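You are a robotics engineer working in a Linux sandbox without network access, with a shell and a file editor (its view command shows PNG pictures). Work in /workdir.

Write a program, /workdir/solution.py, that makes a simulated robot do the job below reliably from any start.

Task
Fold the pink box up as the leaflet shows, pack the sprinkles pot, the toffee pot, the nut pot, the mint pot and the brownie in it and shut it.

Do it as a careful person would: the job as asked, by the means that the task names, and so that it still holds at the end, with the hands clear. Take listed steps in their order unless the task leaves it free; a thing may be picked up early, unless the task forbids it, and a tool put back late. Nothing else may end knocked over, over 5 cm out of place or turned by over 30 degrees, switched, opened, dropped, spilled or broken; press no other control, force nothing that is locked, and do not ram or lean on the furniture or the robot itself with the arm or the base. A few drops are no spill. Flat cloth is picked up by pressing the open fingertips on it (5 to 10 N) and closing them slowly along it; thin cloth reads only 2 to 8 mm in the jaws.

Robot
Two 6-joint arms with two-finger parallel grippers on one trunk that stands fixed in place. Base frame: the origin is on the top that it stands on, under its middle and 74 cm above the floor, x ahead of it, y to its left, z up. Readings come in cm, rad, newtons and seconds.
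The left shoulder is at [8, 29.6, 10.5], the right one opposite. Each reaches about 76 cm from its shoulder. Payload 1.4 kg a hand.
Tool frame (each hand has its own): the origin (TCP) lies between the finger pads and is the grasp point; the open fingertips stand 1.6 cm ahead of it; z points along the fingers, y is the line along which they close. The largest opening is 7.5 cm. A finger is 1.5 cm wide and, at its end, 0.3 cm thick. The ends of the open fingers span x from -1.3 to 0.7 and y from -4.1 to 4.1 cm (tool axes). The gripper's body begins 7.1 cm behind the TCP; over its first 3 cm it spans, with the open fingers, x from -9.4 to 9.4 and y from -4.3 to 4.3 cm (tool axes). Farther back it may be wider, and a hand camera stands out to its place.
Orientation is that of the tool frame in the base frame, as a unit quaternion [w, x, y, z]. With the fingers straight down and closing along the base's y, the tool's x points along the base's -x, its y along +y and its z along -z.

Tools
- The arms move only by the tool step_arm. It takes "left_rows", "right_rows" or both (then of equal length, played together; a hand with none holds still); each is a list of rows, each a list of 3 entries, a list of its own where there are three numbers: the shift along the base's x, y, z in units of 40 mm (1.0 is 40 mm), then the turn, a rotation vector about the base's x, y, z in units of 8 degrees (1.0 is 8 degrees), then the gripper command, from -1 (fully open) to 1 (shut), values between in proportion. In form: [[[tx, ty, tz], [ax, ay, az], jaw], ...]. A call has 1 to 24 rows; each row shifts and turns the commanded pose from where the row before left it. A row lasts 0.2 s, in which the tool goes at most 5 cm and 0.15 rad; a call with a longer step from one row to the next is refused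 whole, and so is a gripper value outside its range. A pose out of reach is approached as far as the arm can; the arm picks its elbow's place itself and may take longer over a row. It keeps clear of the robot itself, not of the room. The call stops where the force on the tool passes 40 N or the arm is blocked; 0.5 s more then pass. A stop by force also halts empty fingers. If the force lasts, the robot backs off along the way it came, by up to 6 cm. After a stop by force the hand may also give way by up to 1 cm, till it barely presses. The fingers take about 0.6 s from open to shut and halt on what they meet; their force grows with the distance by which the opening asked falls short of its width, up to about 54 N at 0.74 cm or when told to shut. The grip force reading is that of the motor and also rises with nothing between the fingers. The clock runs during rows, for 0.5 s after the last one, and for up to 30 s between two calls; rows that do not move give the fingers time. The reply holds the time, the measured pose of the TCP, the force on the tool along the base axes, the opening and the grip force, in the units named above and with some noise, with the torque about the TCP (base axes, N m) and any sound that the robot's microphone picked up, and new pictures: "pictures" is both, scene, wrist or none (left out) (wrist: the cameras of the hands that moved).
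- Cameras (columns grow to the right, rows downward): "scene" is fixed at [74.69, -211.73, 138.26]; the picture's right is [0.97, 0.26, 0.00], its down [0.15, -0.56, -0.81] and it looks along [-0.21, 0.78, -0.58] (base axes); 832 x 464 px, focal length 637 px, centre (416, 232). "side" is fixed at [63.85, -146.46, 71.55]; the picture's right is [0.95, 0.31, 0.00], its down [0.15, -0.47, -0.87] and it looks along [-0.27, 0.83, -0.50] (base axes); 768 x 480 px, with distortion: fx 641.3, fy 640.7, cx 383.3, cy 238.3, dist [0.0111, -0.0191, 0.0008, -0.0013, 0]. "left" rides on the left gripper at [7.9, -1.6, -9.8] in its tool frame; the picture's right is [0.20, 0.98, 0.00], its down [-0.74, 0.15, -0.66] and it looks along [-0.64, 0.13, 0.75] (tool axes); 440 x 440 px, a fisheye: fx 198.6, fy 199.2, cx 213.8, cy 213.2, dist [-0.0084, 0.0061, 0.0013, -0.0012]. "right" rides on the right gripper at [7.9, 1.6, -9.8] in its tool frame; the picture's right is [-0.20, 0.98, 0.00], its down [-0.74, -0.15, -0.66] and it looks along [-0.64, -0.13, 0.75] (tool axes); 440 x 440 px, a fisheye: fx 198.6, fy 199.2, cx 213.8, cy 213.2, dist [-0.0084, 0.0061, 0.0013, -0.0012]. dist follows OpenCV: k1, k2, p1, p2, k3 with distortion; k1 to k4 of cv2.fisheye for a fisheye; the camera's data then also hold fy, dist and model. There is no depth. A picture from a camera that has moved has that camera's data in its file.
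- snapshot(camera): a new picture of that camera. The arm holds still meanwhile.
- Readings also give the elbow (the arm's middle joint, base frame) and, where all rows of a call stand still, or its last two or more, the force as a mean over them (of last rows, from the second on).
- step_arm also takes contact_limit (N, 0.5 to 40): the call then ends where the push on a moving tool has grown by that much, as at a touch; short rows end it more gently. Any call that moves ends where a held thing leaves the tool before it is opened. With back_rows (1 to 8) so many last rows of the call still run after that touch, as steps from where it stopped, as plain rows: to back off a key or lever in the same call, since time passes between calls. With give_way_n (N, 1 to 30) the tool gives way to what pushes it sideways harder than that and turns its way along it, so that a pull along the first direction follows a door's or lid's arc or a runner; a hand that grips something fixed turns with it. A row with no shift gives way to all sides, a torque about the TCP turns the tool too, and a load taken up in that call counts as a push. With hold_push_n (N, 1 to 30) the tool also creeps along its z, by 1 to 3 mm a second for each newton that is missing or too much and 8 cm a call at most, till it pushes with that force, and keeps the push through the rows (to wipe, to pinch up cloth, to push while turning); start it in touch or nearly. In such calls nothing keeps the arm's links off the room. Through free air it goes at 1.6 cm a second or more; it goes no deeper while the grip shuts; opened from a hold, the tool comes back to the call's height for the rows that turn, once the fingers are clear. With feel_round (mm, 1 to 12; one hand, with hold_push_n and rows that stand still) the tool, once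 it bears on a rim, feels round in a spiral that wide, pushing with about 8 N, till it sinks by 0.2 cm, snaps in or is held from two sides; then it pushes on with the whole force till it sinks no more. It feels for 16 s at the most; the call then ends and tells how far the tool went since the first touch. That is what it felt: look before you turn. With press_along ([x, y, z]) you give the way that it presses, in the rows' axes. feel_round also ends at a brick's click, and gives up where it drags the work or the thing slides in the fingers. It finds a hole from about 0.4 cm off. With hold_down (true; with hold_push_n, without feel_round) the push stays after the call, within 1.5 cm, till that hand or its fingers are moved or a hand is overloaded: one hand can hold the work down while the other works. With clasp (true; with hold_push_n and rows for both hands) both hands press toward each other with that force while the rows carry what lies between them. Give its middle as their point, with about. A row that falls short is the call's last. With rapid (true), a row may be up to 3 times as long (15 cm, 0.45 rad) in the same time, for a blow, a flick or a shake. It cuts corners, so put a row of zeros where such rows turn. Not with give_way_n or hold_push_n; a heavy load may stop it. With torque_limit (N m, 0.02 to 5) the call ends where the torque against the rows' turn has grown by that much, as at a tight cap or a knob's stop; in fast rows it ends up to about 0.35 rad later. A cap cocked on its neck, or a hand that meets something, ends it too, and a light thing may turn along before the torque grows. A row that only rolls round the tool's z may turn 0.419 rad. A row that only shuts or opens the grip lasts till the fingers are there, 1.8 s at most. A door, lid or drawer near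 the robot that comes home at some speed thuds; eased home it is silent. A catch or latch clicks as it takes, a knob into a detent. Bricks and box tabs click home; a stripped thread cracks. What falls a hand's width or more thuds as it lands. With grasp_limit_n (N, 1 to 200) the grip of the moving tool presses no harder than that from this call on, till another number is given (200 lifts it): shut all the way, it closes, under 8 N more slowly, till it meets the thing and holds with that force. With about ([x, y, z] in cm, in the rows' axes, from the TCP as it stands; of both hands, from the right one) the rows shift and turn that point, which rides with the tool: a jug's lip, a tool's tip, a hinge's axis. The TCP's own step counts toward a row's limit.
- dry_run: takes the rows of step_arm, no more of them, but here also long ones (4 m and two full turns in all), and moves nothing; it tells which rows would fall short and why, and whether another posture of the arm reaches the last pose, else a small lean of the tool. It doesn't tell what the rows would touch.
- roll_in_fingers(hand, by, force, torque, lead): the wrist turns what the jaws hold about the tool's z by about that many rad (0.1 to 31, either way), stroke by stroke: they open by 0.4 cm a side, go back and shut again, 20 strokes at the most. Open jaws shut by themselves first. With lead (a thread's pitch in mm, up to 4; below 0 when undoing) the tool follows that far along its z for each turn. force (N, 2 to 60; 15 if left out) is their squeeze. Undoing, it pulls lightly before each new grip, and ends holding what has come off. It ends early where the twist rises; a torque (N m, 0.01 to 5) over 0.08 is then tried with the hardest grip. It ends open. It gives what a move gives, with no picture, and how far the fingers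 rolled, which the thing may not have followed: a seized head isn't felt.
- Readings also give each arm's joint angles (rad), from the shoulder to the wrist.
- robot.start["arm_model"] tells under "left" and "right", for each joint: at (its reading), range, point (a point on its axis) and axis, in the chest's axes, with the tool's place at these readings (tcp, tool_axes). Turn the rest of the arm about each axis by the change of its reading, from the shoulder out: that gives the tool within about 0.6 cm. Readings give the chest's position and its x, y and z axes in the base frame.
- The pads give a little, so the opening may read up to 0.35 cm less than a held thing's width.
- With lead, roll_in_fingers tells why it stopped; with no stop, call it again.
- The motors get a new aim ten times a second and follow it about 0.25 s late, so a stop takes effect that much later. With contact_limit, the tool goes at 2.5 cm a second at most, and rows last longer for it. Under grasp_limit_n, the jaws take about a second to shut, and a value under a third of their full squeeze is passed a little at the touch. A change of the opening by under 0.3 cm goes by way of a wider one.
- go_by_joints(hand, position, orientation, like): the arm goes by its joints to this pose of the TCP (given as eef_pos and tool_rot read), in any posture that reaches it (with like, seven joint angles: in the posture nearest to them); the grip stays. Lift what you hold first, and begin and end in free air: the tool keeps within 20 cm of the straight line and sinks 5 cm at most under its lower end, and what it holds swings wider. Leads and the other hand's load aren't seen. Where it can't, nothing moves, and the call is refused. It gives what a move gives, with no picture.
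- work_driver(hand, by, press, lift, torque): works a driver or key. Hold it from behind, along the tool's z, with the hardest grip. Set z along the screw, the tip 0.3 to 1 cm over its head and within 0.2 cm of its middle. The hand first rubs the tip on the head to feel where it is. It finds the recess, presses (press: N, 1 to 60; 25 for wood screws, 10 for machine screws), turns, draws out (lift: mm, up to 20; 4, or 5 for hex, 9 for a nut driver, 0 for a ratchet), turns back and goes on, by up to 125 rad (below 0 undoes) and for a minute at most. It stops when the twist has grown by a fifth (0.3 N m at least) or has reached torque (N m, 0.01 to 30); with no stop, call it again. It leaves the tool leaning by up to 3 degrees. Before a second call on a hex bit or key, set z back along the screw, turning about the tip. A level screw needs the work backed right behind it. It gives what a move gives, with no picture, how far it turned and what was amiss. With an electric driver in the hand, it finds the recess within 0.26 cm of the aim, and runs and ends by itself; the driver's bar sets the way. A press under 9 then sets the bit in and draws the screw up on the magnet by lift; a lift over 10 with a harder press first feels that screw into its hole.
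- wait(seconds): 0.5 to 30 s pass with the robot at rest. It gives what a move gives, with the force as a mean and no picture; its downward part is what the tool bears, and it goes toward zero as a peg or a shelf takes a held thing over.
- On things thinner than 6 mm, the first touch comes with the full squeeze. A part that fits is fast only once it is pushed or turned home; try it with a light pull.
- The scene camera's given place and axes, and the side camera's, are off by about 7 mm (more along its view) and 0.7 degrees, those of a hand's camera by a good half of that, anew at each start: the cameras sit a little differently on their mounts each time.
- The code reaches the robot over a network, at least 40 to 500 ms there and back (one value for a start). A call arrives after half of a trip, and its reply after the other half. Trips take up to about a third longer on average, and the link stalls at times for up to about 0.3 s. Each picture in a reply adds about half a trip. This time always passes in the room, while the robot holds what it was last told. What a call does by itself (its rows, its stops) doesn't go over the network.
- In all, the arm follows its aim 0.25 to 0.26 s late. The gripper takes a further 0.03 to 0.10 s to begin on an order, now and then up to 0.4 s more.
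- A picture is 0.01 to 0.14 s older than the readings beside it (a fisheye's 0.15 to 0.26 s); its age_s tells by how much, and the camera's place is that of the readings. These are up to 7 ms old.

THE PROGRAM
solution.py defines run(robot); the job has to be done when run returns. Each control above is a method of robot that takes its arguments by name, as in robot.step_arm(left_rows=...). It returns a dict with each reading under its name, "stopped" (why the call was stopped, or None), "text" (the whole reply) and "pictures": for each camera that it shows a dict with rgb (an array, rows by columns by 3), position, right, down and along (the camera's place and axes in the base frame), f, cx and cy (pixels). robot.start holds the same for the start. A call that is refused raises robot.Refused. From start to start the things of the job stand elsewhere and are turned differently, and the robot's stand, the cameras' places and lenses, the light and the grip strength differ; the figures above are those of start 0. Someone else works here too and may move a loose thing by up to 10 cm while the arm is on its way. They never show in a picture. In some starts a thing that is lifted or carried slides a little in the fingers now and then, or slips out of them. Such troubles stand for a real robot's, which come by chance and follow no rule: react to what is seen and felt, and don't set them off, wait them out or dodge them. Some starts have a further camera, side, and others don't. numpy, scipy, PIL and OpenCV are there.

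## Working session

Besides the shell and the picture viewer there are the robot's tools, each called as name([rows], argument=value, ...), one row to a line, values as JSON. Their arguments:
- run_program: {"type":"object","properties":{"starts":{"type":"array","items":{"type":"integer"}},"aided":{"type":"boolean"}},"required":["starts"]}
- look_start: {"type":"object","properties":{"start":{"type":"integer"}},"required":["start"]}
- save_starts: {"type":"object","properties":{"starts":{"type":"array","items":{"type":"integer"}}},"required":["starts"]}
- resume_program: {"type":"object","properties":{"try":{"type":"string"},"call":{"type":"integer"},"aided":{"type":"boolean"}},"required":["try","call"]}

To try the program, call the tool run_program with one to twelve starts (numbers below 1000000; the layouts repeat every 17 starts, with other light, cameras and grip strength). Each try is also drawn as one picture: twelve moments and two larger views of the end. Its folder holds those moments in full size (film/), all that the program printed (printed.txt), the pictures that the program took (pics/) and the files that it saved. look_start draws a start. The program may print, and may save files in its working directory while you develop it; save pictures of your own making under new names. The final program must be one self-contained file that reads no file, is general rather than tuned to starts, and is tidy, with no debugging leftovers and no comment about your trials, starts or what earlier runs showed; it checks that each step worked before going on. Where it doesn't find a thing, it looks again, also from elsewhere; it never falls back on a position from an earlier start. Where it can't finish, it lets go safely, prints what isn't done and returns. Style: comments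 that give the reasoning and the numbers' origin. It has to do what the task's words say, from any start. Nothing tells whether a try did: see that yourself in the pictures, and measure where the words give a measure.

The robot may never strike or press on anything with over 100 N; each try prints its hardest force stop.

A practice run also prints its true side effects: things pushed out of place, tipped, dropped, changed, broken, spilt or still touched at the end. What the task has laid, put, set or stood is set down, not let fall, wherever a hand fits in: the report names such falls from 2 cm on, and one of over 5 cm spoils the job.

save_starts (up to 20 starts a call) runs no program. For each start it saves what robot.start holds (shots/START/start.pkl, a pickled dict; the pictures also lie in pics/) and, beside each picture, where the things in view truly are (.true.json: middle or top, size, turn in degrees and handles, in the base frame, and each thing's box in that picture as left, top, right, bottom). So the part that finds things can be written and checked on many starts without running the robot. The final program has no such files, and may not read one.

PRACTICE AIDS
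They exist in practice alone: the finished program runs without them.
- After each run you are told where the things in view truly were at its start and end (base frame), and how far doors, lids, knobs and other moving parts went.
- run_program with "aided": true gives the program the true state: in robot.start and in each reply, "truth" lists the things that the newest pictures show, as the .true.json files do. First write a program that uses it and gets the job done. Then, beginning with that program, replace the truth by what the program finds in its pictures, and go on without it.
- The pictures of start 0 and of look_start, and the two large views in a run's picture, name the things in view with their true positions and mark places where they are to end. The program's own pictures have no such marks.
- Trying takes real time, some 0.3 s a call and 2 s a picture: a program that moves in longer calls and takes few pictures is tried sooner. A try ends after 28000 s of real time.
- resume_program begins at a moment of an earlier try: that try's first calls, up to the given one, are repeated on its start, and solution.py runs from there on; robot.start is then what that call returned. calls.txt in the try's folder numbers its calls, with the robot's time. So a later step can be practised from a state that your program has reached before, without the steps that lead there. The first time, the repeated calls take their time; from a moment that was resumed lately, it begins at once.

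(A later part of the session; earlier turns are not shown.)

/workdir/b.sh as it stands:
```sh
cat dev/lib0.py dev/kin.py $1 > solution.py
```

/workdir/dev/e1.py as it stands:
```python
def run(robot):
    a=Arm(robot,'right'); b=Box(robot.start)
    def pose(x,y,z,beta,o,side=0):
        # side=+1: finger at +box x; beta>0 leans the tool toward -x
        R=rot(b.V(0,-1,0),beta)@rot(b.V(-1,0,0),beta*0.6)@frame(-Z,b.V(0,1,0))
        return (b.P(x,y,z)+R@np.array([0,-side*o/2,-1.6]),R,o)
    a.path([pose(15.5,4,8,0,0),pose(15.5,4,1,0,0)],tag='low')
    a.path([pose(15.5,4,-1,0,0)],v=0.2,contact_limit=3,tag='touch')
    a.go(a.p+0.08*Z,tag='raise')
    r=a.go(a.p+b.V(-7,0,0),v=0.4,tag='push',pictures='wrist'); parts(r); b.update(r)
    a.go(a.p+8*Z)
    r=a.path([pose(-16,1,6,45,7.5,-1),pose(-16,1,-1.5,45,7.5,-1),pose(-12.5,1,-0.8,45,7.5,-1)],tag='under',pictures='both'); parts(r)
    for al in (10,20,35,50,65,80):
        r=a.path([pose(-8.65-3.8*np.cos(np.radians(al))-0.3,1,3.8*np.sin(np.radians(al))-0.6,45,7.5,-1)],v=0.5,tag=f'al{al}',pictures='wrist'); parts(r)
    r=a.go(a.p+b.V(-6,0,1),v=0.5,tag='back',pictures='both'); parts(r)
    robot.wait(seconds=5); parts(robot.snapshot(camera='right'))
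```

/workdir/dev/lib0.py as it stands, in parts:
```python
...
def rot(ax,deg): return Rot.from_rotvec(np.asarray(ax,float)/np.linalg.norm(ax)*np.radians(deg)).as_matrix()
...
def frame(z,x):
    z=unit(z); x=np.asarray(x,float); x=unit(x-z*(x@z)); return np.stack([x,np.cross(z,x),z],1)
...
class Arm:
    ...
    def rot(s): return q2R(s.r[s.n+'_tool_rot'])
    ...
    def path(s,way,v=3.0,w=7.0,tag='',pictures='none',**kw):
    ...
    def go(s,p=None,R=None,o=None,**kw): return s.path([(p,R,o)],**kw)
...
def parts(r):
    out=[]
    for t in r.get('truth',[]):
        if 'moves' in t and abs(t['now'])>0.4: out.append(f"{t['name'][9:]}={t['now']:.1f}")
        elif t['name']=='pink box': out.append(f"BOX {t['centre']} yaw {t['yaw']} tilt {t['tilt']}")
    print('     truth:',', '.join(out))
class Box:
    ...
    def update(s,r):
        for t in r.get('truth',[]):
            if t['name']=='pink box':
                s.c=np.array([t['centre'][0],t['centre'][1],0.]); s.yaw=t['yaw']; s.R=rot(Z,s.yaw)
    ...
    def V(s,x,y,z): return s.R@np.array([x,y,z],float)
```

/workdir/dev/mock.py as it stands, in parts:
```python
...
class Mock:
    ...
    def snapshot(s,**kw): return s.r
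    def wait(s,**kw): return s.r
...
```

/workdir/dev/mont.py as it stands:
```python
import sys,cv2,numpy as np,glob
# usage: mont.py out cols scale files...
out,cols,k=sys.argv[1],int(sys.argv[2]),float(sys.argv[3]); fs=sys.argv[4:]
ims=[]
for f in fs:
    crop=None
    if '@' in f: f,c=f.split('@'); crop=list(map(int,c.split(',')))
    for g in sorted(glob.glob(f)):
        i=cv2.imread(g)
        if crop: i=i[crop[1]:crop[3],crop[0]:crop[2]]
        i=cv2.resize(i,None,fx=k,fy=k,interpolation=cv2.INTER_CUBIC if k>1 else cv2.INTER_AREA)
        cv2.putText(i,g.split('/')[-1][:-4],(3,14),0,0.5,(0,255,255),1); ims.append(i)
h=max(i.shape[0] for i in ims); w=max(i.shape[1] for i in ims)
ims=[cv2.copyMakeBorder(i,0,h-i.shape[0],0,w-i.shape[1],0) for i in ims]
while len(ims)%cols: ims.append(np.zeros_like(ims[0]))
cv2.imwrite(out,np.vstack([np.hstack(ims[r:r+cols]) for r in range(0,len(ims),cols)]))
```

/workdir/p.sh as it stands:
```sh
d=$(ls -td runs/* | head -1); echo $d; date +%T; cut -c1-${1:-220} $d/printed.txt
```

run_program(starts=[3], aided=true)

```text
start 3: the program ran to its end; ended at 32 s after 15 calls; force stops 0; side effects: none; picture: runs/009_start3/film.png
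truly, at the start (base frame, cm): pink box middle [28.0, -39.6, 0.2], turned 65.0 degrees; sprinkles pot middle [63.9, -45.2, 1.4], turned -133.0 degrees; pink box inside top [27.8, -39.6, 0.3], turned 65.0 degrees; toffee pot middle [25.9, -4.9, 1.4], turned -165.0 degrees; nut pot middle [50.9, -29.2, 1.4], turned 129.0 degrees; mint pot middle [53.1, -51.7, 1.4], turned 152.0 degrees; brownie middle [54.9, -60.0, 1.2], turned -46.0 degrees; pink box left side middle [23.2, -49.8, 0.2], turned to 0.0 degrees (shut 90.0, open 0.0); pink box left back ear middle [12.6, -44.8, 0.2], turned to 0.0 degrees (shut 90.0, open 0.0); black shaft seal middle [28.3, 15.6, 0.7], turned -43.0 degrees; pink box left front ear middle [33.8, -54.8, 0.2], turned to -0.0 degrees (shut 90.0, open 0.0); pink box back wall middle [17.4, -34.6, 0.2], turned to -0.0 degrees (shut 90.0, open 0.0); pink box left lid wing middle [2.6, -39.0, 0.2], turned to 0.0 degrees (shut 90.0, open 0.0); pink box front wall middle [38.6, -44.6, 0.2], turned to -0.0 degrees (shut 90.0, open 0.0); pink box lid middle [7.2, -29.9, 0.2], turned to 0.0 degrees (shut 90.0, open 0.0); pink box wall top middle [41.2, -45.9, 0.2], turned to -0.0 degrees (shut 90.0, open 0.0)
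truly, at the end (base frame, cm): pink box middle [25.5, -43.8, 0.2], turned 62.0 degrees; sprinkles pot middle [63.9, -45.2, 1.4], turned -133.0 degrees; pink box inside top [25.4, -43.8, 0.3], turned 62.0 degrees; toffee pot middle [25.9, -4.9, 1.4], turned -165.0 degrees; nut pot middle [50.9, -29.2, 1.4], turned 129.0 degrees; mint pot middle [53.1, -51.7, 1.4], turned 152.0 degrees; brownie middle [54.9, -60.0, 1.2], turned -46.0 degrees; pink box left side middle [20.3, -53.8, 0.2], turned to 0.2 degrees (shut 90.0, open 0.0); pink box left back ear middle [10.0, -48.3, 0.2], turned to 0.0 degrees (shut 90.0, open 0.0); pink box left front ear middle [30.7, -59.2, 0.2], turned to -0.0 degrees (shut 90.0, open 0.0); black shaft seal middle [28.3, 15.6, 0.7], turned -43.0 degrees; pink box back wall middle [15.2, -38.4, 0.2], turned to -0.1 degrees (shut 90.0, open 0.0); pink box front wall middle [35.9, -49.3, 0.2], turned to -0.0 degrees (shut 90.0, open 0.0); pink box wall top middle [38.4, -50.7, 0.2], turned to -0.0 degrees (shut 90.0, open 0.0); pink box left lid wing middle [0.2, -42.0, 0.2], turned to -0.0 degrees (shut 90.0, open 0.0); pink box inner wall middle [41.0, -52.0, 0.2], turned to -0.0 degrees (shut 90.0, open 0.0)
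truly, parts that move: pink box left side turns from 90 (shut) to 0 (open) degrees: 0 at the start, 0 to 0.2 on the way, 0.2 at the end; pink box left back ear turns from 90 (shut) to 0 (open) degrees: 0 at the start, 0 to 0 on the way, 0 at the end; pink box left front ear turns from 90 (shut) to 0 (open) degrees: -0 at the start, -0 to -0 on the way, -0 at the end; pink box back wall turns from 90 (shut) to 0 (open) degrees: -0 at the start, -0.1 to -0 on the way, -0.1 at the end; pink box left lid wing turns from 90 (shut) to 0 (open) degrees: 0 at the start, 0 to 0 on the way, -0 at the end; pink box front wall turns from 90 (shut) to 0 (open) degrees: -0 at the start, -0 to -0 on the way, -0 at the end; pink box lid turns from 90 (shut) to 0 (open) degrees: 0 at the start, 0 to 0 on the way, 0 at the end; pink box wall top turns from 90 (shut) to 0 (open) degrees: -0 at the start, -0 to -0 on the way, -0 at the end
low          t=3.7 r cmd[ 30.93 -23.86   2.6 ] err[-0.46  0.03  0.26] rerr[0.3 1.3 0.6] F[-0.3, 0.6, -0.3] o=0.0 g=43.9  
touch        t=6.1 r cmd[ 30.93 -23.86   0.6 ] err[-0.14  0.01  0.94] rerr[0.5 0.5 0.4] F[-3.1, 0.7, 0.7] o=0.0 g=43.3 stopped in row 9 (right hand): the force on the tool changed by as much as was asked; the commanded pose now l 
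raise        t=6.9 r cmd[ 30.79 -23.85   1.62] err[ 0.01  0.01 -0.06] rerr[-0.  -0.1 -0. ] F[0.5, 0.3, 0.0] o=0.0 g=43.6  
push         t=11.2 r cmd[ 27.83 -30.19   1.62] err[ 0.36  0.27 -0.01] rerr[ 0.2 -0.6 -1.2] F[2.4, 0.6, 0.5] o=0.0 g=43.6  
     truth: BOX [25.4, -43.9, 0.2] yaw 62.0 tilt 0
             t=12.5 r cmd[ 27.83 -30.19   9.62] err[ 0.75  0.02 -0.31] rerr[-0.1 -1.6 -1.1] F[-0.5, 0.6, -0.7] o=0.0 g=43.8  
   !! margin 0.01 [ 17.14 -55.77   9.66] [-1.5   0.44  1.61  1.52  0.77 -1.  ]
under        t=16.2 r cmd[ 18.78 -52.68   2.86] err[-0.08  0.21 -0.13] rerr[ 0.3  0.4 -0. ] F[-1.0, -2.6, -0.4] o=7.48 g=0.1  
     truth: BOX [25.4, -44.0, 0.2] yaw 62.0 tilt 0
al10         t=17.4 r cmd[ 18.69 -52.84   3.72] err[ 0.06 -0.14 -0.4 ] rerr[-0.5  0.4 -0.5] F[0.3, -0.8, -1.6] o=7.48 g=0.1  
     truth: BOX [25.4, -44.0, 0.2] yaw 62.0 tilt 0
al20         t=18.5 r cmd[ 18.77 -52.69   4.36] err[ 0.02 -0.21 -0.41] rerr[-0.7  0.3 -0.4] F[1.0, -0.9, -1.4] o=7.48 g=0.1  
     truth: BOX [25.4, -44.0, 0.2] yaw 62.0 tilt 0
al35         t=19.6 r cmd[ 18.98 -52.29   5.24] err[ 0.04 -0.22 -0.41] rerr[-0.8  0.3 -0.3] F[-1.0, -2.8, -0.5] o=7.48 g=0.0  
     truth: BOX [25.5, -43.8, 0.2] yaw 62.0 tilt 0
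al50         t=20.7 r cmd[ 19.3  -51.7    5.97] err[-0.01 -0.23 -0.37] rerr[-0.8  0.3 -0.3] F[0.0, -3.3, -0.1] o=7.48 g=0.0  
     truth: BOX [25.5, -43.8, 0.2] yaw 62.0 tilt 0
al65         t=21.8 r cmd[ 19.69 -50.96   6.5 ] err[ 0.04 -0.16 -0.29] rerr[-0.7  0.3 -0.3] F[0.0, -2.9, -0.4] o=7.48 g=0.0  
     truth: BOX [25.5, -43.8, 0.2] yaw 62.0 tilt 0
al80         t=22.9 r cmd[ 20.14 -50.12   6.8 ] err[-0.07  0.01 -0.2 ] rerr[ 0.   0.4 -0.4] F[-1.4, -2.7, 1.0] o=7.48 g=0.1  
     truth: BOX [25.5, -43.8, 0.2] yaw 62.0 tilt 0
back         t=26.2 r cmd[ 17.32 -55.42   7.8 ] err[ 0.41 -0.14  0.11] rerr[-0.2 -0.5 -1.4] F[0.1, 3.1, -0.4] o=7.48 g=0.0  
     truth: BOX [25.5, -43.8, 0.2] yaw 62.0 tilt 0
     truth: BOX [25.5, -43.8, 0.2] yaw 62.0 tilt 0
```

```bash
cd /workdir; d=$(ls -td runs/* | head -1); ls $d/pics | grep png | tr '\n' ' '; python3 dev/mont.py pics/a.png 4 0.9 "$d/pics/00[6-9]_right.png" "$d/pics/01[0-1]_right.png" "$d/pics/00[6-9]_scene.png@60,20,500,460"
```

```text
000_left.png 000_right.png 000_scene.png 000_side.png 005_right.png 008_right.png 008_scene.png 009_right.png 010_right.png 011_right.png 012_right.png 013_right.png 015_right.png 016_right.png 016_scene.png 019_right.png 
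```

View /workdir/pics/a.png

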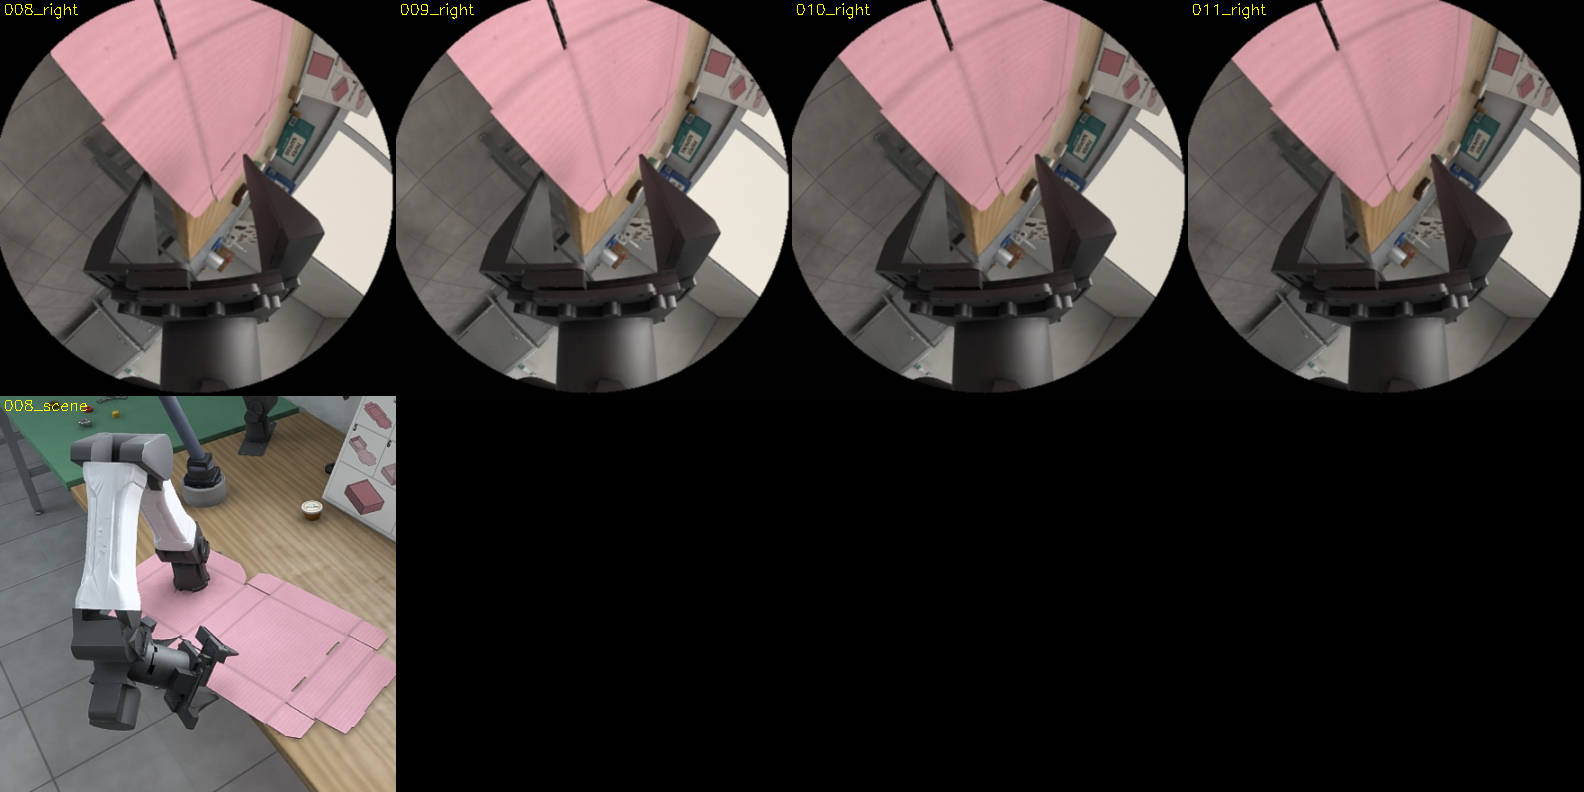

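```bash
cd /workdir; sed -i 's|pose(-16,1,6,45,7.5,-1),pose(-16,1,-1.5,45,7.5,-1),pose(-12.5,1,-0.8,45,7.5,-1)|pose(-16,3,5,45,7.5,-1),pose(-16,3,-1.5,45,7.5,-1),pose(-10.7,3,-0.8,45,7.5,-1)|; s|pose(-8.65-3.8\*np.cos(np.radians(al))-0.3,1,|pose(-7.2-3.5*np.cos(np.radians(al)),3,|; s|(10,20,35,50,65,80)|(10,20,35,50,65,80,100,120)|; s|b.V(-6,0,1)|b.V(-8,0,0)|' dev/e1.py; sh b.sh dev/e1.py; python3 dev/mock.py 3 25.4 -43.8 62
```

```text
mock done
```

run_program(starts=[3], aided=true)

```text
start 3: the program ran to its end; ended at 35 s after 17 calls; force stops 0; side effects: none; picture: runs/010_start3/film.png
truly, at the start (base frame, cm): pink box middle [28.0, -39.6, 0.2], turned 65.0 degrees; sprinkles pot middle [63.9, -45.2, 1.4], turned -133.0 degrees; pink box inside top [27.8, -39.6, 0.3], turned 65.0 degrees; toffee pot middle [25.9, -4.9, 1.4], turned -165.0 degrees; nut pot middle [50.9, -29.2, 1.4], turned 129.0 degrees; mint pot middle [53.1, -51.7, 1.4], turned 152.0 degrees; brownie middle [54.9, -60.0, 1.2], turned -46.0 degrees; pink box left side middle [23.2, -49.8, 0.2], turned to 0.0 degrees (shut 90.0, open 0.0); pink box left back ear middle [12.6, -44.8, 0.2], turned to 0.0 degrees (shut 90.0, open 0.0); black shaft seal middle [28.3, 15.6, 0.7], turned -43.0 degrees; pink box left front ear middle [33.8, -54.8, 0.2], turned to -0.0 degrees (shut 90.0, open 0.0); pink box back wall middle [17.4, -34.6, 0.2], turned to -0.0 degrees (shut 90.0, open 0.0); pink box left lid wing middle [2.6, -39.0, 0.2], turned to 0.0 degrees (shut 90.0, open 0.0); pink box front wall middle [38.6, -44.6, 0.2], turned to -0.0 degrees (shut 90.0, open 0.0); pink box lid middle [7.2, -29.9, 0.2], turned to 0.0 degrees (shut 90.0, open 0.0);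 pink box wall top middle [41.2, -45.9, 0.2], turned to -0.0 degrees (shut 90.0, open 0.0)
truly, at the end (base frame, cm): pink box middle [27.9, -37.6, 0.2], turned 66.0 degrees; sprinkles pot middle [63.9, -45.2, 1.4], turned -133.0 degrees; pink box inside top [27.7, -37.5, 0.3], turned 66.0 degrees; toffee pot middle [25.9, -4.9, 1.4], turned -165.0 degrees; nut pot middle [50.9, -29.2, 1.4], turned 129.0 degrees; mint pot middle [53.1, -51.7, 1.4], turned 152.0 degrees; brownie middle [54.9, -60.0, 1.2], turned -46.0 degrees; pink box left side middle [23.4, -47.9, 0.2], turned to 0.2 degrees (shut 90.0, open 0.0); pink box left back ear middle [12.7, -43.2, 0.2], turned to -0.0 degrees (shut 90.0, open 0.0); pink box left front ear middle [34.1, -52.6, 0.2], turned to -0.1 degrees (shut 90.0, open 0.0); black shaft seal middle [28.3, 15.6, 0.7], turned -43.0 degrees; pink box back wall middle [17.1, -32.9, 0.2], turned to 0.0 degrees (shut 90.0, open 0.0); pink box left lid wing middle [2.5, -37.6, 0.2], turned to -0.0 degrees (shut 90.0, open 0.0); pink box front wall middle [38.6, -42.3, 0.2], turned to -0.0 degrees (shut 90.0, open 0.0); pink box wall top middle [41.3, -43.4, 0.2], turned to 0.0 degrees (shut 90.0, open 0.0); pink box lid middle [6.9, -28.4, 0.2], turned to -0.0 degrees (shut 90.0, open 0.0)
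truly, parts that move: pink box left side turns from 90 (shut) to 0 (open) degrees: 0 at the start, 0 to 0.2 on the way, 0.2 at the end; pink box left back ear turns from 90 (shut) to 0 (open) degrees: 0 at the start, 0 to 0 on the way, -0 at the end; pink box left front ear turns from 90 (shut) to 0 (open) degrees: -0 at the start, -0.1 to -0 on the way, -0.1 at the end; pink box back wall turns from 90 (shut) to 0 (open) degrees: -0 at the start, -0.5 to -0 on the way, 0 at the end; pink box left lid wing turns from 90 (shut) to 0 (open) degrees: 0 at the start, 0 to 0 on the way, -0 at the end; pink box front wall turns from 90 (shut) to 0 (open) degrees: -0 at the start, -0 to -0 on the way, -0 at the end; pink box lid turns from 90 (shut) to 0 (open) degrees: 0 at the start, 0 to 0 on the way, -0 at the end; pink box wall top turns from 90 (shut) to 0 (open) degrees: -0 at the start, -0 to -0 on the way, 0 at the end
 30.93 -23.86   0.6 ] err[-0.13  0.02  0.94] rerr[0.4 0.4 0.5] F[0.1, 0.4, 2.9] o=0.0 g=43.3 stopped in row 9 (right hand): the force on the tool changed by as much as was asked; the commanded pose now l 
raise        t=6.9 r cmd[ 30.8  -23.84   1.62] err[ 0.    0.   -0.07] rerr[-0.1 -0.1  0. ] F[-0.4, 0.1, 0.6] o=0.0 g=43.6  
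push         t=11.1 r cmd[ 27.84 -30.18   1.62] err[0.3  0.29 0.  ] rerr[ 0.2 -0.3 -1.2] F[2.6, 1.3, -1.0] o=0.0 g=43.9  
     truth: BOX [25.4, -43.9, 0.2] yaw 62.0 tilt 0
             t=12.4 r cmd[ 27.84 -30.18   9.62] err[ 0.74  0.04 -0.28] rerr[-0.2 -1.5 -1.2] F[0.3, 0.6, -1.1] o=0.0 g=43.3  
under        t=16.2 r cmd[ 17.86 -50.15   2.86] err[-0.13  0.29 -0.15] rerr[0.5 0.8 0.2] F[-0.6, -1.9, -0.3] o=7.51 g=0.0  
     truth: BOX [25.9, -43.0, 0.2] yaw 63.0 tilt 0
al10         t=17.4 r cmd[ 17.88 -50.1    3.72] err[-0.   -0.17 -0.43] rerr[-0.5  0.7 -0.1] F[-0.6, -0.4, -2.4] o=7.51 g=0.2  
     truth: BOX [26.0, -42.9, 0.3] yaw 63.0 tilt 0
al20         t=18.5 r cmd[ 17.96 -49.96   4.36] err[ 0.   -0.2  -0.43] rerr[-0.7  0.6 -0.1] F[-0.7, -0.8, -1.0] o=7.51 g=0.1  
     truth: BOX [26.0, -42.8, 0.6] yaw 63.0 tilt 2
al35         t=19.6 r cmd[ 18.16 -49.59   5.24] err[-0.02 -0.22 -0.44] rerr[-0.9  0.8 -0. ] F[-1.5, -2.0, -1.2] o=7.51 g=0.1  
     truth: BOX [26.1, -42.5, 1.0] yaw 63.0 tilt 4
al50         t=20.7 r cmd[ 18.45 -49.04   5.97] err[-0.04 -0.29 -0.41] rerr[-0.9  0.7 -0.1] F[-0.1, -3.1, -0.3] o=7.51 g=0.0  
     truth: BOX [26.4, -42.0, 1.4] yaw 63.0 tilt 5
al65         t=21.8 r cmd[ 18.81 -48.36   6.5 ] err[-0.06 -0.36 -0.39] rerr[-0.9  0.7 -0.1] F[-1.1, -3.7, -1.0] o=7.51 g=0.1  
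     truth: BOX [26.6, -41.3, 1.7] yaw 64.0 tilt 6
al80         t=22.9 r cmd[ 19.22 -47.59   6.8 ] err[-0.05 -0.14 -0.24] rerr[-0.4  0.7 -0. ] F[-0.4, -2.8, -1.4] o=7.51 g=0.0  
     truth: BOX [27.0, -40.2, 1.9] yaw 64.0 tilt 7, back wall=-0.5
al100        t=24.2 r cmd[ 19.79 -46.52   6.8 ] err[-0.06 -0.03 -0.23] rerr[-0.2  0.8 -0.2] F[-0.7, -2.6, -0.4] o=7.51 g=0.1  
     truth: BOX [27.4, -38.8, 1.9] yaw 65.0 tilt 7, back wall=-0.5
al120        t=25.5 r cmd[ 20.32 -45.51   6.35] err[-0.06 -0.03 -0.22] rerr[-0.1  0.9 -0.1] F[-0.3, -2.3, -1.1] o=7.51 g=0.0  
     truth: BOX [27.8, -37.6, 1.7] yaw 66.0 tilt 6, back wall=-0.5
back         t=29.4 r cmd[ 16.57 -52.58   6.35] err[ 0.48 -0.12 -0.04] rerr[ 0.  -0.1 -1.4] F[0.9, 2.5, 0.5] o=7.51 g=0.1  
     truth: BOX [27.9, -37.6, 0.2] yaw 66.0 tilt 0
     truth: BOX [27.9, -37.6, 0.2] yaw 66.0 tilt 0
```

```bash
cd /workdir; cat > dev/e1.py <<'EOF'
def run(robot):
    a=Arm(robot,'right'); b=Box(robot.start)
    def pose(x,y,z,beta,o,side=0,pitch=0):
        # side=+1: finger at +box x; beta>0 leans the tool toward -x
        R=rot(b.V(0,-1,0),beta)@rot(b.V(-1,0,0),pitch)@frame(-Z,b.V(0,1,0))
        return (b.P(x,y,z)+R@np.array([0,-side*o/2,-1.6]),R,o)
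    a.path([pose(15.5,4,8,0,0),pose(15.5,4,1,0,0)],tag='low')
    a.path([pose(15.5,4,-1,0,0)],v=0.2,contact_limit=3,tag='touch')
    a.go(a.p+0.08*Z,tag='raise')
    r=a.go(a.p+b.V(-8,0,0),v=0.4,tag='push',pictures='wrist'); parts(r); b.update(r)
    a.go(a.p+8*Z)
    P=lambda be,o,z=-0.1:pose(-6.8,3,z,be,o,1,12)
    r=a.path([P(25,7.5,6),P(25,7.5,1)],tag='over')
    r=a.path([P(25,7.5)],v=0.3,tag='press',pictures='wrist')
    for be,o in ((22,5.8),(15,5.2),(10,4),(0,2.5),(0,0.8),(-20,0.5)):
        r=a.path([P(be,o)]*3,w=3,tag=f'fold{be},{o}',pictures='wrist'); parts(r)
        r=a.path([P(be,min(7.5,o+3))]*3,w=3,tag='release',pictures='wrist'); parts(r)
    r=a.path([P(0,5),P(0,5,8)],tag='back',pictures='both'); parts(r)
    robot.wait(seconds=10); parts(robot.snapshot(camera='right'))
EOF
sh b.sh dev/e1.py; python3 dev/mock.py 3 25.4 -43.8 62
```

```text
mock done
```

run_program(starts=[3], aided=true)

```text
start 3: the program ran to its end; ended at 49 s after 22 calls; force stops 0; side effects: none; picture: runs/011_start3/film.png
truly, at the start (base frame, cm): pink box middle [28.0, -39.6, 0.2], turned 65.0 degrees; sprinkles pot middle [63.9, -45.2, 1.4], turned -133.0 degrees; pink box inside top [27.8, -39.6, 0.3], turned 65.0 degrees; toffee pot middle [25.9, -4.9, 1.4], turned -165.0 degrees; nut pot middle [50.9, -29.2, 1.4], turned 129.0 degrees; mint pot middle [53.1, -51.7, 1.4], turned 152.0 degrees; brownie middle [54.9, -60.0, 1.2], turned -46.0 degrees; pink box left side middle [23.2, -49.8, 0.2], turned to 0.0 degrees (shut 90.0, open 0.0); pink box left back ear middle [12.6, -44.8, 0.2], turned to 0.0 degrees (shut 90.0, open 0.0); black shaft seal middle [28.3, 15.6, 0.7], turned -43.0 degrees; pink box left front ear middle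 [33.8, -54.8, 0.2], turned to -0.0 degrees (shut 90.0, open 0.0); pink box back wall middle [17.4, -34.6, 0.2], turned to -0.0 degrees (shut 90.0, open 0.0); pink box left lid wing middle [2.6, -39.0, 0.2], turned to 0.0 degrees (shut 90.0, open 0.0); pink box front wall middle [38.6, -44.6, 0.2], turned to -0.0 degrees (shut 90.0, open 0.0); pink box lid middle [7.2, -29.9, 0.2], turned to 0.0 degrees (shut 90.0, open 0.0); pink box wall top middle [41.2, -45.9, 0.2], turned to -0.0 degrees (shut 90.0, open 0.0)
truly, at the end (base frame, cm): pink box middle [26.9, -40.8, 0.2], turned 66.0 degrees; sprinkles pot middle [63.9, -45.2, 1.4], turned -133.0 degrees; pink box inside top [26.8, -40.8, 0.3], turned 66.0 degrees; toffee pot middle [25.9, -4.9, 1.4], turned -165.0 degrees; nut pot middle [50.9, -29.2, 1.4], turned 129.0 degrees; mint pot middle [53.1, -51.7, 1.4], turned 152.0 degrees; brownie middle [54.9, -60.0, 1.2], turned -46.0 degrees; pink box left side middle [22.4, -51.1, 0.3], turned to 4.2 degrees (shut 90.0, open 0.0); pink box left back ear middle [11.7, -46.4, 0.4], turned to 1.3 degrees (shut 90.0, open 0.0); pink box back wall middle [16.2, -36.2, 0.2], turned to 0.3 degrees (shut 90.0, open 0.0); pink box left front ear middle [33.2, -55.8, 0.4], turned to 0.4 degrees (shut 90.0, open 0.0); black shaft seal middle [28.3, 15.6, 0.7], turned -43.0 degrees; pink box left lid wing middle [1.5, -40.9, 0.2], turned to 0.0 degrees (shut 90.0, open 0.0); pink box front wall middle [37.7, -45.5, 0.2], turned to 0.1 degrees (shut 90.0, open 0.0); pink box wall top middle [40.3, -46.7, 0.2], turned to -0.0 degrees (shut 90.0, open 0.0); pink box lid middle [5.9, -31.7, 0.2], turned to -0.3 degrees (shut 90.0, open 0.0)
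truly, parts that move: pink box left side turns from 90 (shut) to 0 (open) degrees: 0 at the start, 0 to 21.3 on the way, 4.2 at the end; pink box left back ear turns from 90 (shut) to 0 (open) degrees: 0 at the start, 0 to 1.7 on the way, 1.3 at the end; pink box left front ear turns from 90 (shut) to 0 (open) degrees: -0 at the start, -0 to 0.4 on the way, 0.4 at the end; pink box back wall turns from 90 (shut) to 0 (open) degrees: -0 at the start, -0 to 0.3 on the way, 0.3 at the end; pink box left lid wing turns from 90 (shut) to 0 (open) degrees: 0 at the start, 0 to 0 on the way, 0 at the end; pink box front wall turns from 90 (shut) to 0 (open) degrees: -0 at the start, -0 to 0.4 on the way, 0.1 at the end; pink box lid turns from 90 (shut) to 0 (open) degrees: 0 at the start, -0.9 to 0 on the way, -0.3 at the end; pink box wall top turns from 90 (shut) to 0 (open) degrees: -0 at the start, -0 to -0 on the way, -0 at the end
4.3, 0.2] yaw 62.0 tilt 0
release      t=19.8 r cmd[ 16.76 -52.83  -0.05] err[0.41 0.84 0.34] rerr[ 1.6 -0.9 -1.3] F[-0.2, 3.1, 3.4] o=7.5 g=0.4  
     truth: BOX [25.1, -44.2, 0.2] yaw 62.0 tilt 0
fold15,5.2   t=21.5 r cmd[ 17.3  -51.81   0.74] err[0.35 0.47 0.27] rerr[ 1.2 -1.5 -0.4] F[-1.6, -4.4, 10.1] o=5.22 g=4.4  
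     truth: BOX [25.2, -44.0, 0.2] yaw 62.0 tilt 0, left side=12.3
release      t=22.8 r cmd[ 16.77 -52.8    0.44] err[0.53 1.02 0.24] rerr[ 2.  -1.1 -1.4] F[-0.2, 3.2, 2.9] o=7.51 g=0.6  
     truth: BOX [25.4, -43.7, 0.2] yaw 62.0 tilt 0
fold10,4     t=24.3 r cmd[ 17.61 -51.22   1.09] err[0.45 0.41 0.31] rerr[ 0.8 -1.6 -0.1] F[-1.2, -2.2, 12.3] o=4.26 g=15.5  
     truth: BOX [25.9, -42.8, 0.2] yaw 63.0 tilt 0, left side=14.4
release      t=25.6 r cmd[ 16.92 -52.52   0.83] err[0.63 1.16 0.16] rerr[ 2.6 -1.5 -2. ] F[1.2, 4.2, 4.6] o=6.97 g=2.0  
     truth: BOX [26.1, -42.5, 0.2] yaw 63.0 tilt 0
fold0,2.5    t=27.5 r cmd[ 18.08 -50.34   1.47] err[ 0.12 -0.24  0.55] rerr[-0.8 -0.6  0.2] F[-5.7, -2.5, 26.0] o=3.22 g=39.6  
     truth: BOX [26.3, -42.3, 0.2] yaw 64.0 tilt 0, left side=21.3
release      t=28.8 r cmd[ 17.37 -51.67   1.47] err[0.5  0.78 0.16] rerr[ 1.5 -1.6 -1.5] F[-1.3, 3.0, 14.3] o=5.52 g=0.8  
     truth: BOX [26.4, -41.9, 0.5] yaw 64.0 tilt 2, left side=2.4, lid=-0.5
fold0,0.8    t=30.1 r cmd[ 18.48 -49.59   1.47] err[ 0.04 -1.12  0.35] rerr[-3.4  0.2  0.6] F[-2.1, -2.0, 14.3] o=0.73 g=0.1  
     truth: BOX [26.8, -41.5, 0.4] yaw 65.0 tilt 2, left side=1.6, left back ear=1.7, lid=-0.7
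release      t=31.4 r cmd[ 17.77 -50.92   1.47] err[ 0.41 -0.64  0.35] rerr[-2.1 -0.8 -1.1] F[-0.6, 0.5, 13.5] o=3.84 g=0.1  
     truth: BOX [27.0, -40.7, 0.4] yaw 66.0 tilt 2, left side=1.5, left back ear=1.3, lid=-0.9
fold-20,0.5  t=34.4 r cmd[ 18.81 -48.97   1.46] err[ 0.39 -1.03  0.54] rerr[-3.4 -0.3  0.4] F[-1.4, -2.4, 5.3] o=0.43 g=0.0  
     truth: BOX [26.9, -41.0, 0.4] yaw 66.0 tilt 2, left side=1.6, left back ear=1.3, lid=-0.9
release      t=35.7 r cmd[ 18.14 -50.22   1.97] err[ 0.27 -0.94  0.58] rerr[-3.7 -0.1 -0.8] F[-2.1, 2.1, 7.7] o=3.51 g=0.1  
     truth: BOX [26.9, -40.8, 0.4] yaw 66.0 tilt 2, left side=1.6, left back ear=1.3, lid=-0.9
back         t=37.7 r cmd[ 17.49 -51.45   9.57] err[ 0.42 -0.51 -0.16] rerr[-1.8 -0.6 -1. ] F[1.2, -0.5, -0.7] o=5.01 g=0.1  
     truth: BOX [26.9, -40.8, 0.2] yaw 66.0 tilt 0, left side=4.2, left back ear=1.3
     truth: BOX [26.9, -40.8, 0.2] yaw 66.0 tilt 0, left side=4.2, left back ear=1.3
```

```bash
cd /workdir; sh p.sh 150| head -22 | tail -16; d=$(ls -td runs/* | head -1); python3 dev/mont.py pics/a.png 6 0.66 "$d/pics/0[0-9][0-9]_right.png"
```

```text
     truth: BOX [24.8, -44.8, 0.2] yaw 62.0 tilt 0
             t=12.9 r cmd[ 27.4  -31.11   9.62] err[ 0.62  0.02 -0.32] rerr[-0.3 -1.3 -0.8] F[0.3, 0.4, -2.0] o=0.0 g=43.8  
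over         t=15.7 r cmd[ 16.76 -52.82   0.83] err[-0.1   0.3   0.29] rerr[ 0.6  0.8 -0.9] F[-0.6, -0.4, 0.7] o=7.46 g=0.0  
press        t=17.2 r cmd[ 16.76 -52.82  -0.27] err[0.14 0.26 0.48] rerr[ 0.5 -0.3 -1.1] F[-1.0, -3.0, 8.6] o=7.51 g=0.0  
fold22,5.8   t=18.5 r cmd[ 17.13 -52.13   0.26] err[0.3  0.48 0.38] rerr[ 0.9 -1.3 -0.7] F[-2.9, -5.3, 9.4] o=5.76 g=0.1  
     truth: BOX [25.0, -44.3, 0.2] yaw 62.0 tilt 0
release      t=19.8 r cmd[ 16.76 -52.83  -0.05] err[0.41 0.84 0.34] rerr[ 1.6 -0.9 -1.3] F[-0.2, 3.1, 3.4] o=7.5 g=0.4  
     truth: BOX [25.1, -44.2, 0.2] yaw 62.0 tilt 0
fold15,5.2   t=21.5 r cmd[ 17.3  -51.81   0.74] err[0.35 0.47 0.27] rerr[ 1.2 -1.5 -0.4] F[-1.6, -4.4, 10.1] o=5.22 g=4.4  
     truth: BOX [25.2, -44.0, 0.2] yaw 62.0 tilt 0, left side=12.3
release      t=22.8 r cmd[ 16.77 -52.8    0.44] err[0.53 1.02 0.24] rerr[ 2.  -1.1 -1.4] F[-0.2, 3.2, 2.9] o=7.51 g=0.6  
     truth: BOX [25.4, -43.7, 0.2] yaw 62.0 tilt 0
fold10,4     t=24.3 r cmd[ 17.61 -51.22   1.09] err[0.45 0.41 0.31] rerr[ 0.8 -1.6 -0.1] F[-1.2, -2.2, 12.3] o=4.26 g=15.5  
     truth: BOX [25.9, -42.8, 0.2] yaw 63.0 tilt 0, left side=14.4
release      t=25.6 r cmd[ 16.92 -52.52   0.83] err[0.63 1.16 0.16] rerr[ 2.6 -1.5 -2. ] F[1.2, 4.2, 4.6] o=6.97 g=2.0  
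     truth: BOX [26.1, -42.5, 0.2] yaw 63.0 tilt 0
```

View /workdir/pics/a.png

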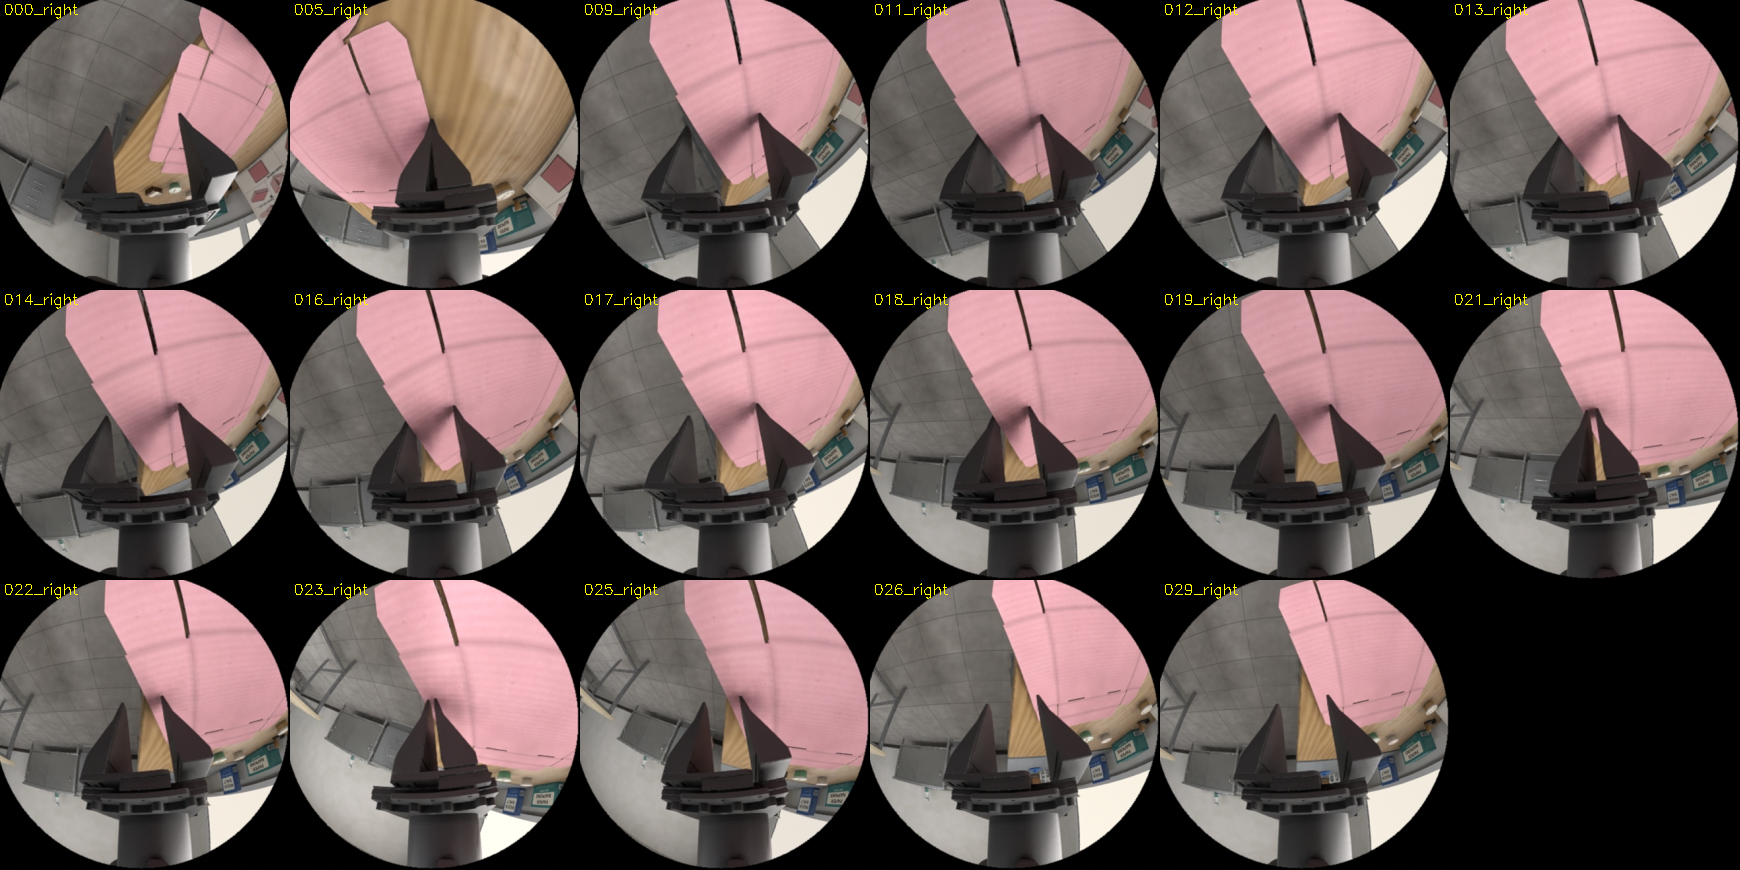

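```bash
cd /workdir; cat > dev/e1.py <<'EOF'
def run(robot):
    a=Arm(robot,'right'); b=Box(robot.start)
    def pose(xi,zi,beta,o,y=-2,oc=None):
        R=rot(b.V(0,-1,0),beta)@frame(-Z,b.V(0,1,0))
        return (b.P(xi,y,zi)+R@np.array([0,o/2,-1.6]),R,o if oc is None else oc)
    for t0,g,dz in ((-4,10,-0.3),(-4,18,-0.6),(-6,14,-0.3)):
        print('--- pinch',t0,g,dz)
        a.path([pose(7.0,3,t0,7.5),pose(7.0,1,t0,7.5)],tag='low')
        a.path([pose(7.0,0.2,t0,7.5)],v=0.3,tag='press')
        r=a.path([pose(7.0,0.1,t0,6.6,oc=6.3)]*3+[pose(7.0,dz,t0,6.6,oc=6.3)],tag='close',pictures='wrist',grasp_limit_n=g); parts(r)
        for be in (t0+8,t0+16,t0+24,t0+34):
            r=a.path([pose(7.0,dz,be,6.4,oc=5.6)],w=3,tag=f'tilt{be}',pictures='wrist'); parts(r)
        r=a.path([pose(7.0,0.3,be,7.5)]*2+[pose(7.0,4,0,7.5)],tag='up',pictures='wrist'); parts(r); b.update(r)
EOF
sh b.sh dev/e1.py; python3 dev/mock.py 8
```

```text
mock done
```

run_program(starts=[8], aided=true)

```text
start 8: the program ran to its end; ended at 37 s after 24 calls; force stops 1, the hardest at 40 N; side effects: none; picture: runs/012_start8/film.png
truly, at the start (base frame, cm): pink box middle [24.2, -37.0, 0.2], turned 58.0 degrees; sprinkles pot middle [55.9, -40.4, 1.4], turned 70.0 degrees; pink box inside top [24.1, -36.9, 0.3], turned 58.0 degrees; toffee pot middle [26.2, -2.6, 1.4], turned 29.0 degrees; nut pot middle [48.3, -53.3, 1.4], turned -91.0 degrees; mint pot middle [58.1, -55.6, 1.4], turned -99.0 degrees; brownie middle [43.2, -24.4, 1.2], turned 114.0 degrees; pink box left side middle [18.2, -46.5, 0.2], turned to 0.0 degrees (shut 90.0, open 0.0); pink box left front ear middle [28.2, -52.8, 0.2], turned to -0.0 degrees (shut 90.0, open 0.0); black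 shaft seal middle [28.3, 15.6, 0.7], turned -43.0 degrees; pink box left back ear middle [8.3, -40.3, 0.2], turned to 0.0 degrees (shut 90.0, open 0.0); pink box front wall middle [34.1, -43.3, 0.2], turned to -0.0 degrees (shut 90.0, open 0.0); pink box wall top middle [36.6, -44.8, 0.2], turned to -0.0 degrees (shut 90.0, open 0.0); pink box back wall middle [14.3, -30.8, 0.2], turned to -0.0 degrees (shut 90.0, open 0.0); pink box inner wall middle [39.0, -46.3, 0.2], turned to -0.0 degrees (shut 90.0, open 0.0); pink box left lid wing middle [-0.9, -33.3, 0.2], turned to 0.0 degrees (shut 90.0, open 0.0)
truly, at the end (base frame, cm): pink box middle [23.6, -37.7, 0.2], turned 57.0 degrees; sprinkles pot middle [55.9, -40.4, 1.4], turned 70.0 degrees; pink box inside top [23.5, -37.6, 0.3], turned 57.0 degrees; toffee pot middle [26.2, -2.6, 1.4], turned 29.0 degrees; nut pot middle [48.3, -53.3, 1.4], turned -91.0 degrees; mint pot middle [58.1, -55.6, 1.4], turned -99.0 degrees; brownie middle [43.2, -24.4, 1.2], turned 114.0 degrees; pink box right side middle [29.8, -28.4, 0.5], turned to 7.3 degrees (shut 90.0, open 0.0); pink box right front ear middle [39.6, -34.9, 0.5], turned to 0.0 degrees (shut 90.0, open 0.0); pink box right back ear middle [20.1, -22.0, 0.5], turned to 0.1 degrees (shut 90.0, open 0.0); pink box front wall middle [33.4, -44.2, 0.2], turned to 0.2 degrees (shut 90.0, open 0.0); pink box wall top middle [35.8, -45.8, 0.2], turned to -0.0 degrees (shut 90.0, open 0.0); pink box back wall middle [13.9, -31.3, 0.2], turned to 0.0 degrees (shut 90.0, open 0.0); black shaft seal middle [28.3, 15.6, 0.7], turned -43.0 degrees; pink box inner wall middle [38.2, -47.4, 0.2], turned to -0.0 degrees (shut 90.0, open 0.0); pink box left side middle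 [17.5, -47.1, 0.2], turned to 0.0 degrees (shut 90.0, open 0.0)
truly, parts that move: pink box left side turns from 90 (shut) to 0 (open) degrees: 0 at the start, 0 to 0 on the way, 0 at the end; pink box left front ear turns from 90 (shut) to 0 (open) degrees: -0 at the start, -0 to -0 on the way, -0 at the end; pink box left back ear turns from 90 (shut) to 0 (open) degrees: 0 at the start, 0 to 0 on the way, 0 at the end; pink box front wall turns from 90 (shut) to 0 (open) degrees: -0 at the start, -0 to 0.2 on the way, 0.2 at the end; pink box wall top turns from 90 (shut) to 0 (open) degrees: -0 at the start, -0 to -0 on the way, -0 at the end; pink box back wall turns from 90 (shut) to 0 (open) degrees: -0 at the start, -0 to 0.1 on the way, 0 at the end; pink box inner wall turns from 90 (shut) to 0 (open) degrees: -0 at the start, -0 to -0 on the way, -0 at the end; pink box left lid wing turns from 90 (shut) to 0 (open) degrees: 0 at the start, 0 to 0 on the way, 0 at the end
0.2] yaw 58.0 tilt 0
tilt4        t=18.5 r cmd[ 31.14 -29.61   1.22] err[-0.16  0.3   0.64] rerr[ 0.3  0.5 -0.4] F[3.8, 0.6, 22.6] o=6.11 g=14.4  
     truth: BOX [24.1, -37.1, 0.2] yaw 58.0 tilt 0, right side=8.8
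tilt12       t=20.3 r cmd[ 30.99 -29.85   1.63] err[-0.09  0.35  0.68] rerr[ 0.7  0.4 -0.4] F[1.4, -0.7, 23.9] o=6.03 g=14.7  
     truth: BOX [24.1, -37.1, 0.2] yaw 58.0 tilt 0, right side=19.0
tilt20       t=21.8 r cmd[ 30.81 -30.14   2.  ] err[0.16 0.56 0.75] rerr[ 0.4  0.8 -0.8] F[-1.8, -0.7, 1.8] o=5.65 g=0.1 stopped in row 3 (right hand): the force on the tool passed its limit at 40 N (the readings are from after the 
     truth: BOX [24.0, -37.2, 0.2] yaw 57.0 tilt 0, right side=6.4
tilt30       t=23.2 r cmd[ 30.55 -30.55   2.39] err[0.12 0.43 0.63] rerr[ 1.2  0.3 -1.7] F[0.8, -0.6, 12.0] o=5.58 g=0.0  
     truth: BOX [24.0, -37.2, 0.2] yaw 57.0 tilt 0, right side=6.4
up           t=25.2 r cmd[ 31.49 -29.04   5.6 ] err[ 0.42  0.19 -0.11] rerr[ 0.6 -1.1  1.1] F[-3.1, 0.3, 0.1] o=7.47 g=0.0  
     truth: BOX [23.9, -37.5, 0.2] yaw 57.0 tilt 0, right side=6.4
--- pinch -6 14 -0.3
low          t=26.3 r cmd[ 31.51 -29.45   2.2 ] err[-0.27 -0.11  0.18] rerr[-0.1  0.9  0.5] F[-0.3, -1.5, 1.8] o=7.47 g=0.1  
press        t=27.5 r cmd[ 31.51 -29.45   1.4 ] err[-0.13 -0.08  0.48] rerr[-0.   0.2  0.3] F[2.8, -2.9, 19.9] o=7.44 g=0.0  
close        t=29.4 r cmd[ 31.27 -29.83   0.95] err[0.09 0.59 0.56] rerr[ 2.2 -0.4 -0.4] F[1.8, -1.7, 23.4] o=6.43 g=0.0  
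     truth: BOX [23.9, -37.5, 0.2] yaw 57.0 tilt 0, right side=6.4
tilt2        t=31.1 r cmd[ 31.1  -30.08   1.41] err[0.3  0.52 0.47] rerr[ 1.  -0.8 -1.7] F[3.4, 2.5, 22.1] o=5.71 g=0.0  
     truth: BOX [23.9, -37.4, 0.2] yaw 57.0 tilt 0, right side=6.4
tilt10       t=32.4 r cmd[ 30.95 -30.31   1.83] err[0.35 0.5  0.42] rerr[ 0.9 -0.6 -1.8] F[2.7, 0.8, 16.4] o=5.6 g=0.0  
     truth: BOX [23.9, -37.4, 0.2] yaw 57.0 tilt 0, right side=7.3
tilt18       t=33.6 r cmd[ 30.78 -30.58   2.21] err[0.42 0.5  0.42] rerr[ 1.6 -0.1 -1.8] F[3.1, 0.4, 12.1] o=5.58 g=0.1  
     truth: BOX [23.9, -37.4, 0.2] yaw 57.0 tilt 0, right side=7.3
tilt28       t=35.0 r cmd[ 30.52 -30.98   2.62] err[0.36 0.45 0.38] rerr[ 1.4 -0.4 -1.7] F[3.3, 1.1, 6.4] o=5.58 g=0.0  
     truth: BOX [23.8, -37.5, 0.2] yaw 57.0 tilt 0, right side=7.3
up           t=37.1 r cmd[ 31.43 -29.57   5.6 ] err[ 0.25  0.02 -0.24] rerr[ 0.5 -1.   1. ] F[-2.5, 0.3, -0.2] o=7.5 g=0.0  
     truth: BOX [23.6, -37.7, 0.2] yaw 57.0 tilt 0, right side=7.3
```

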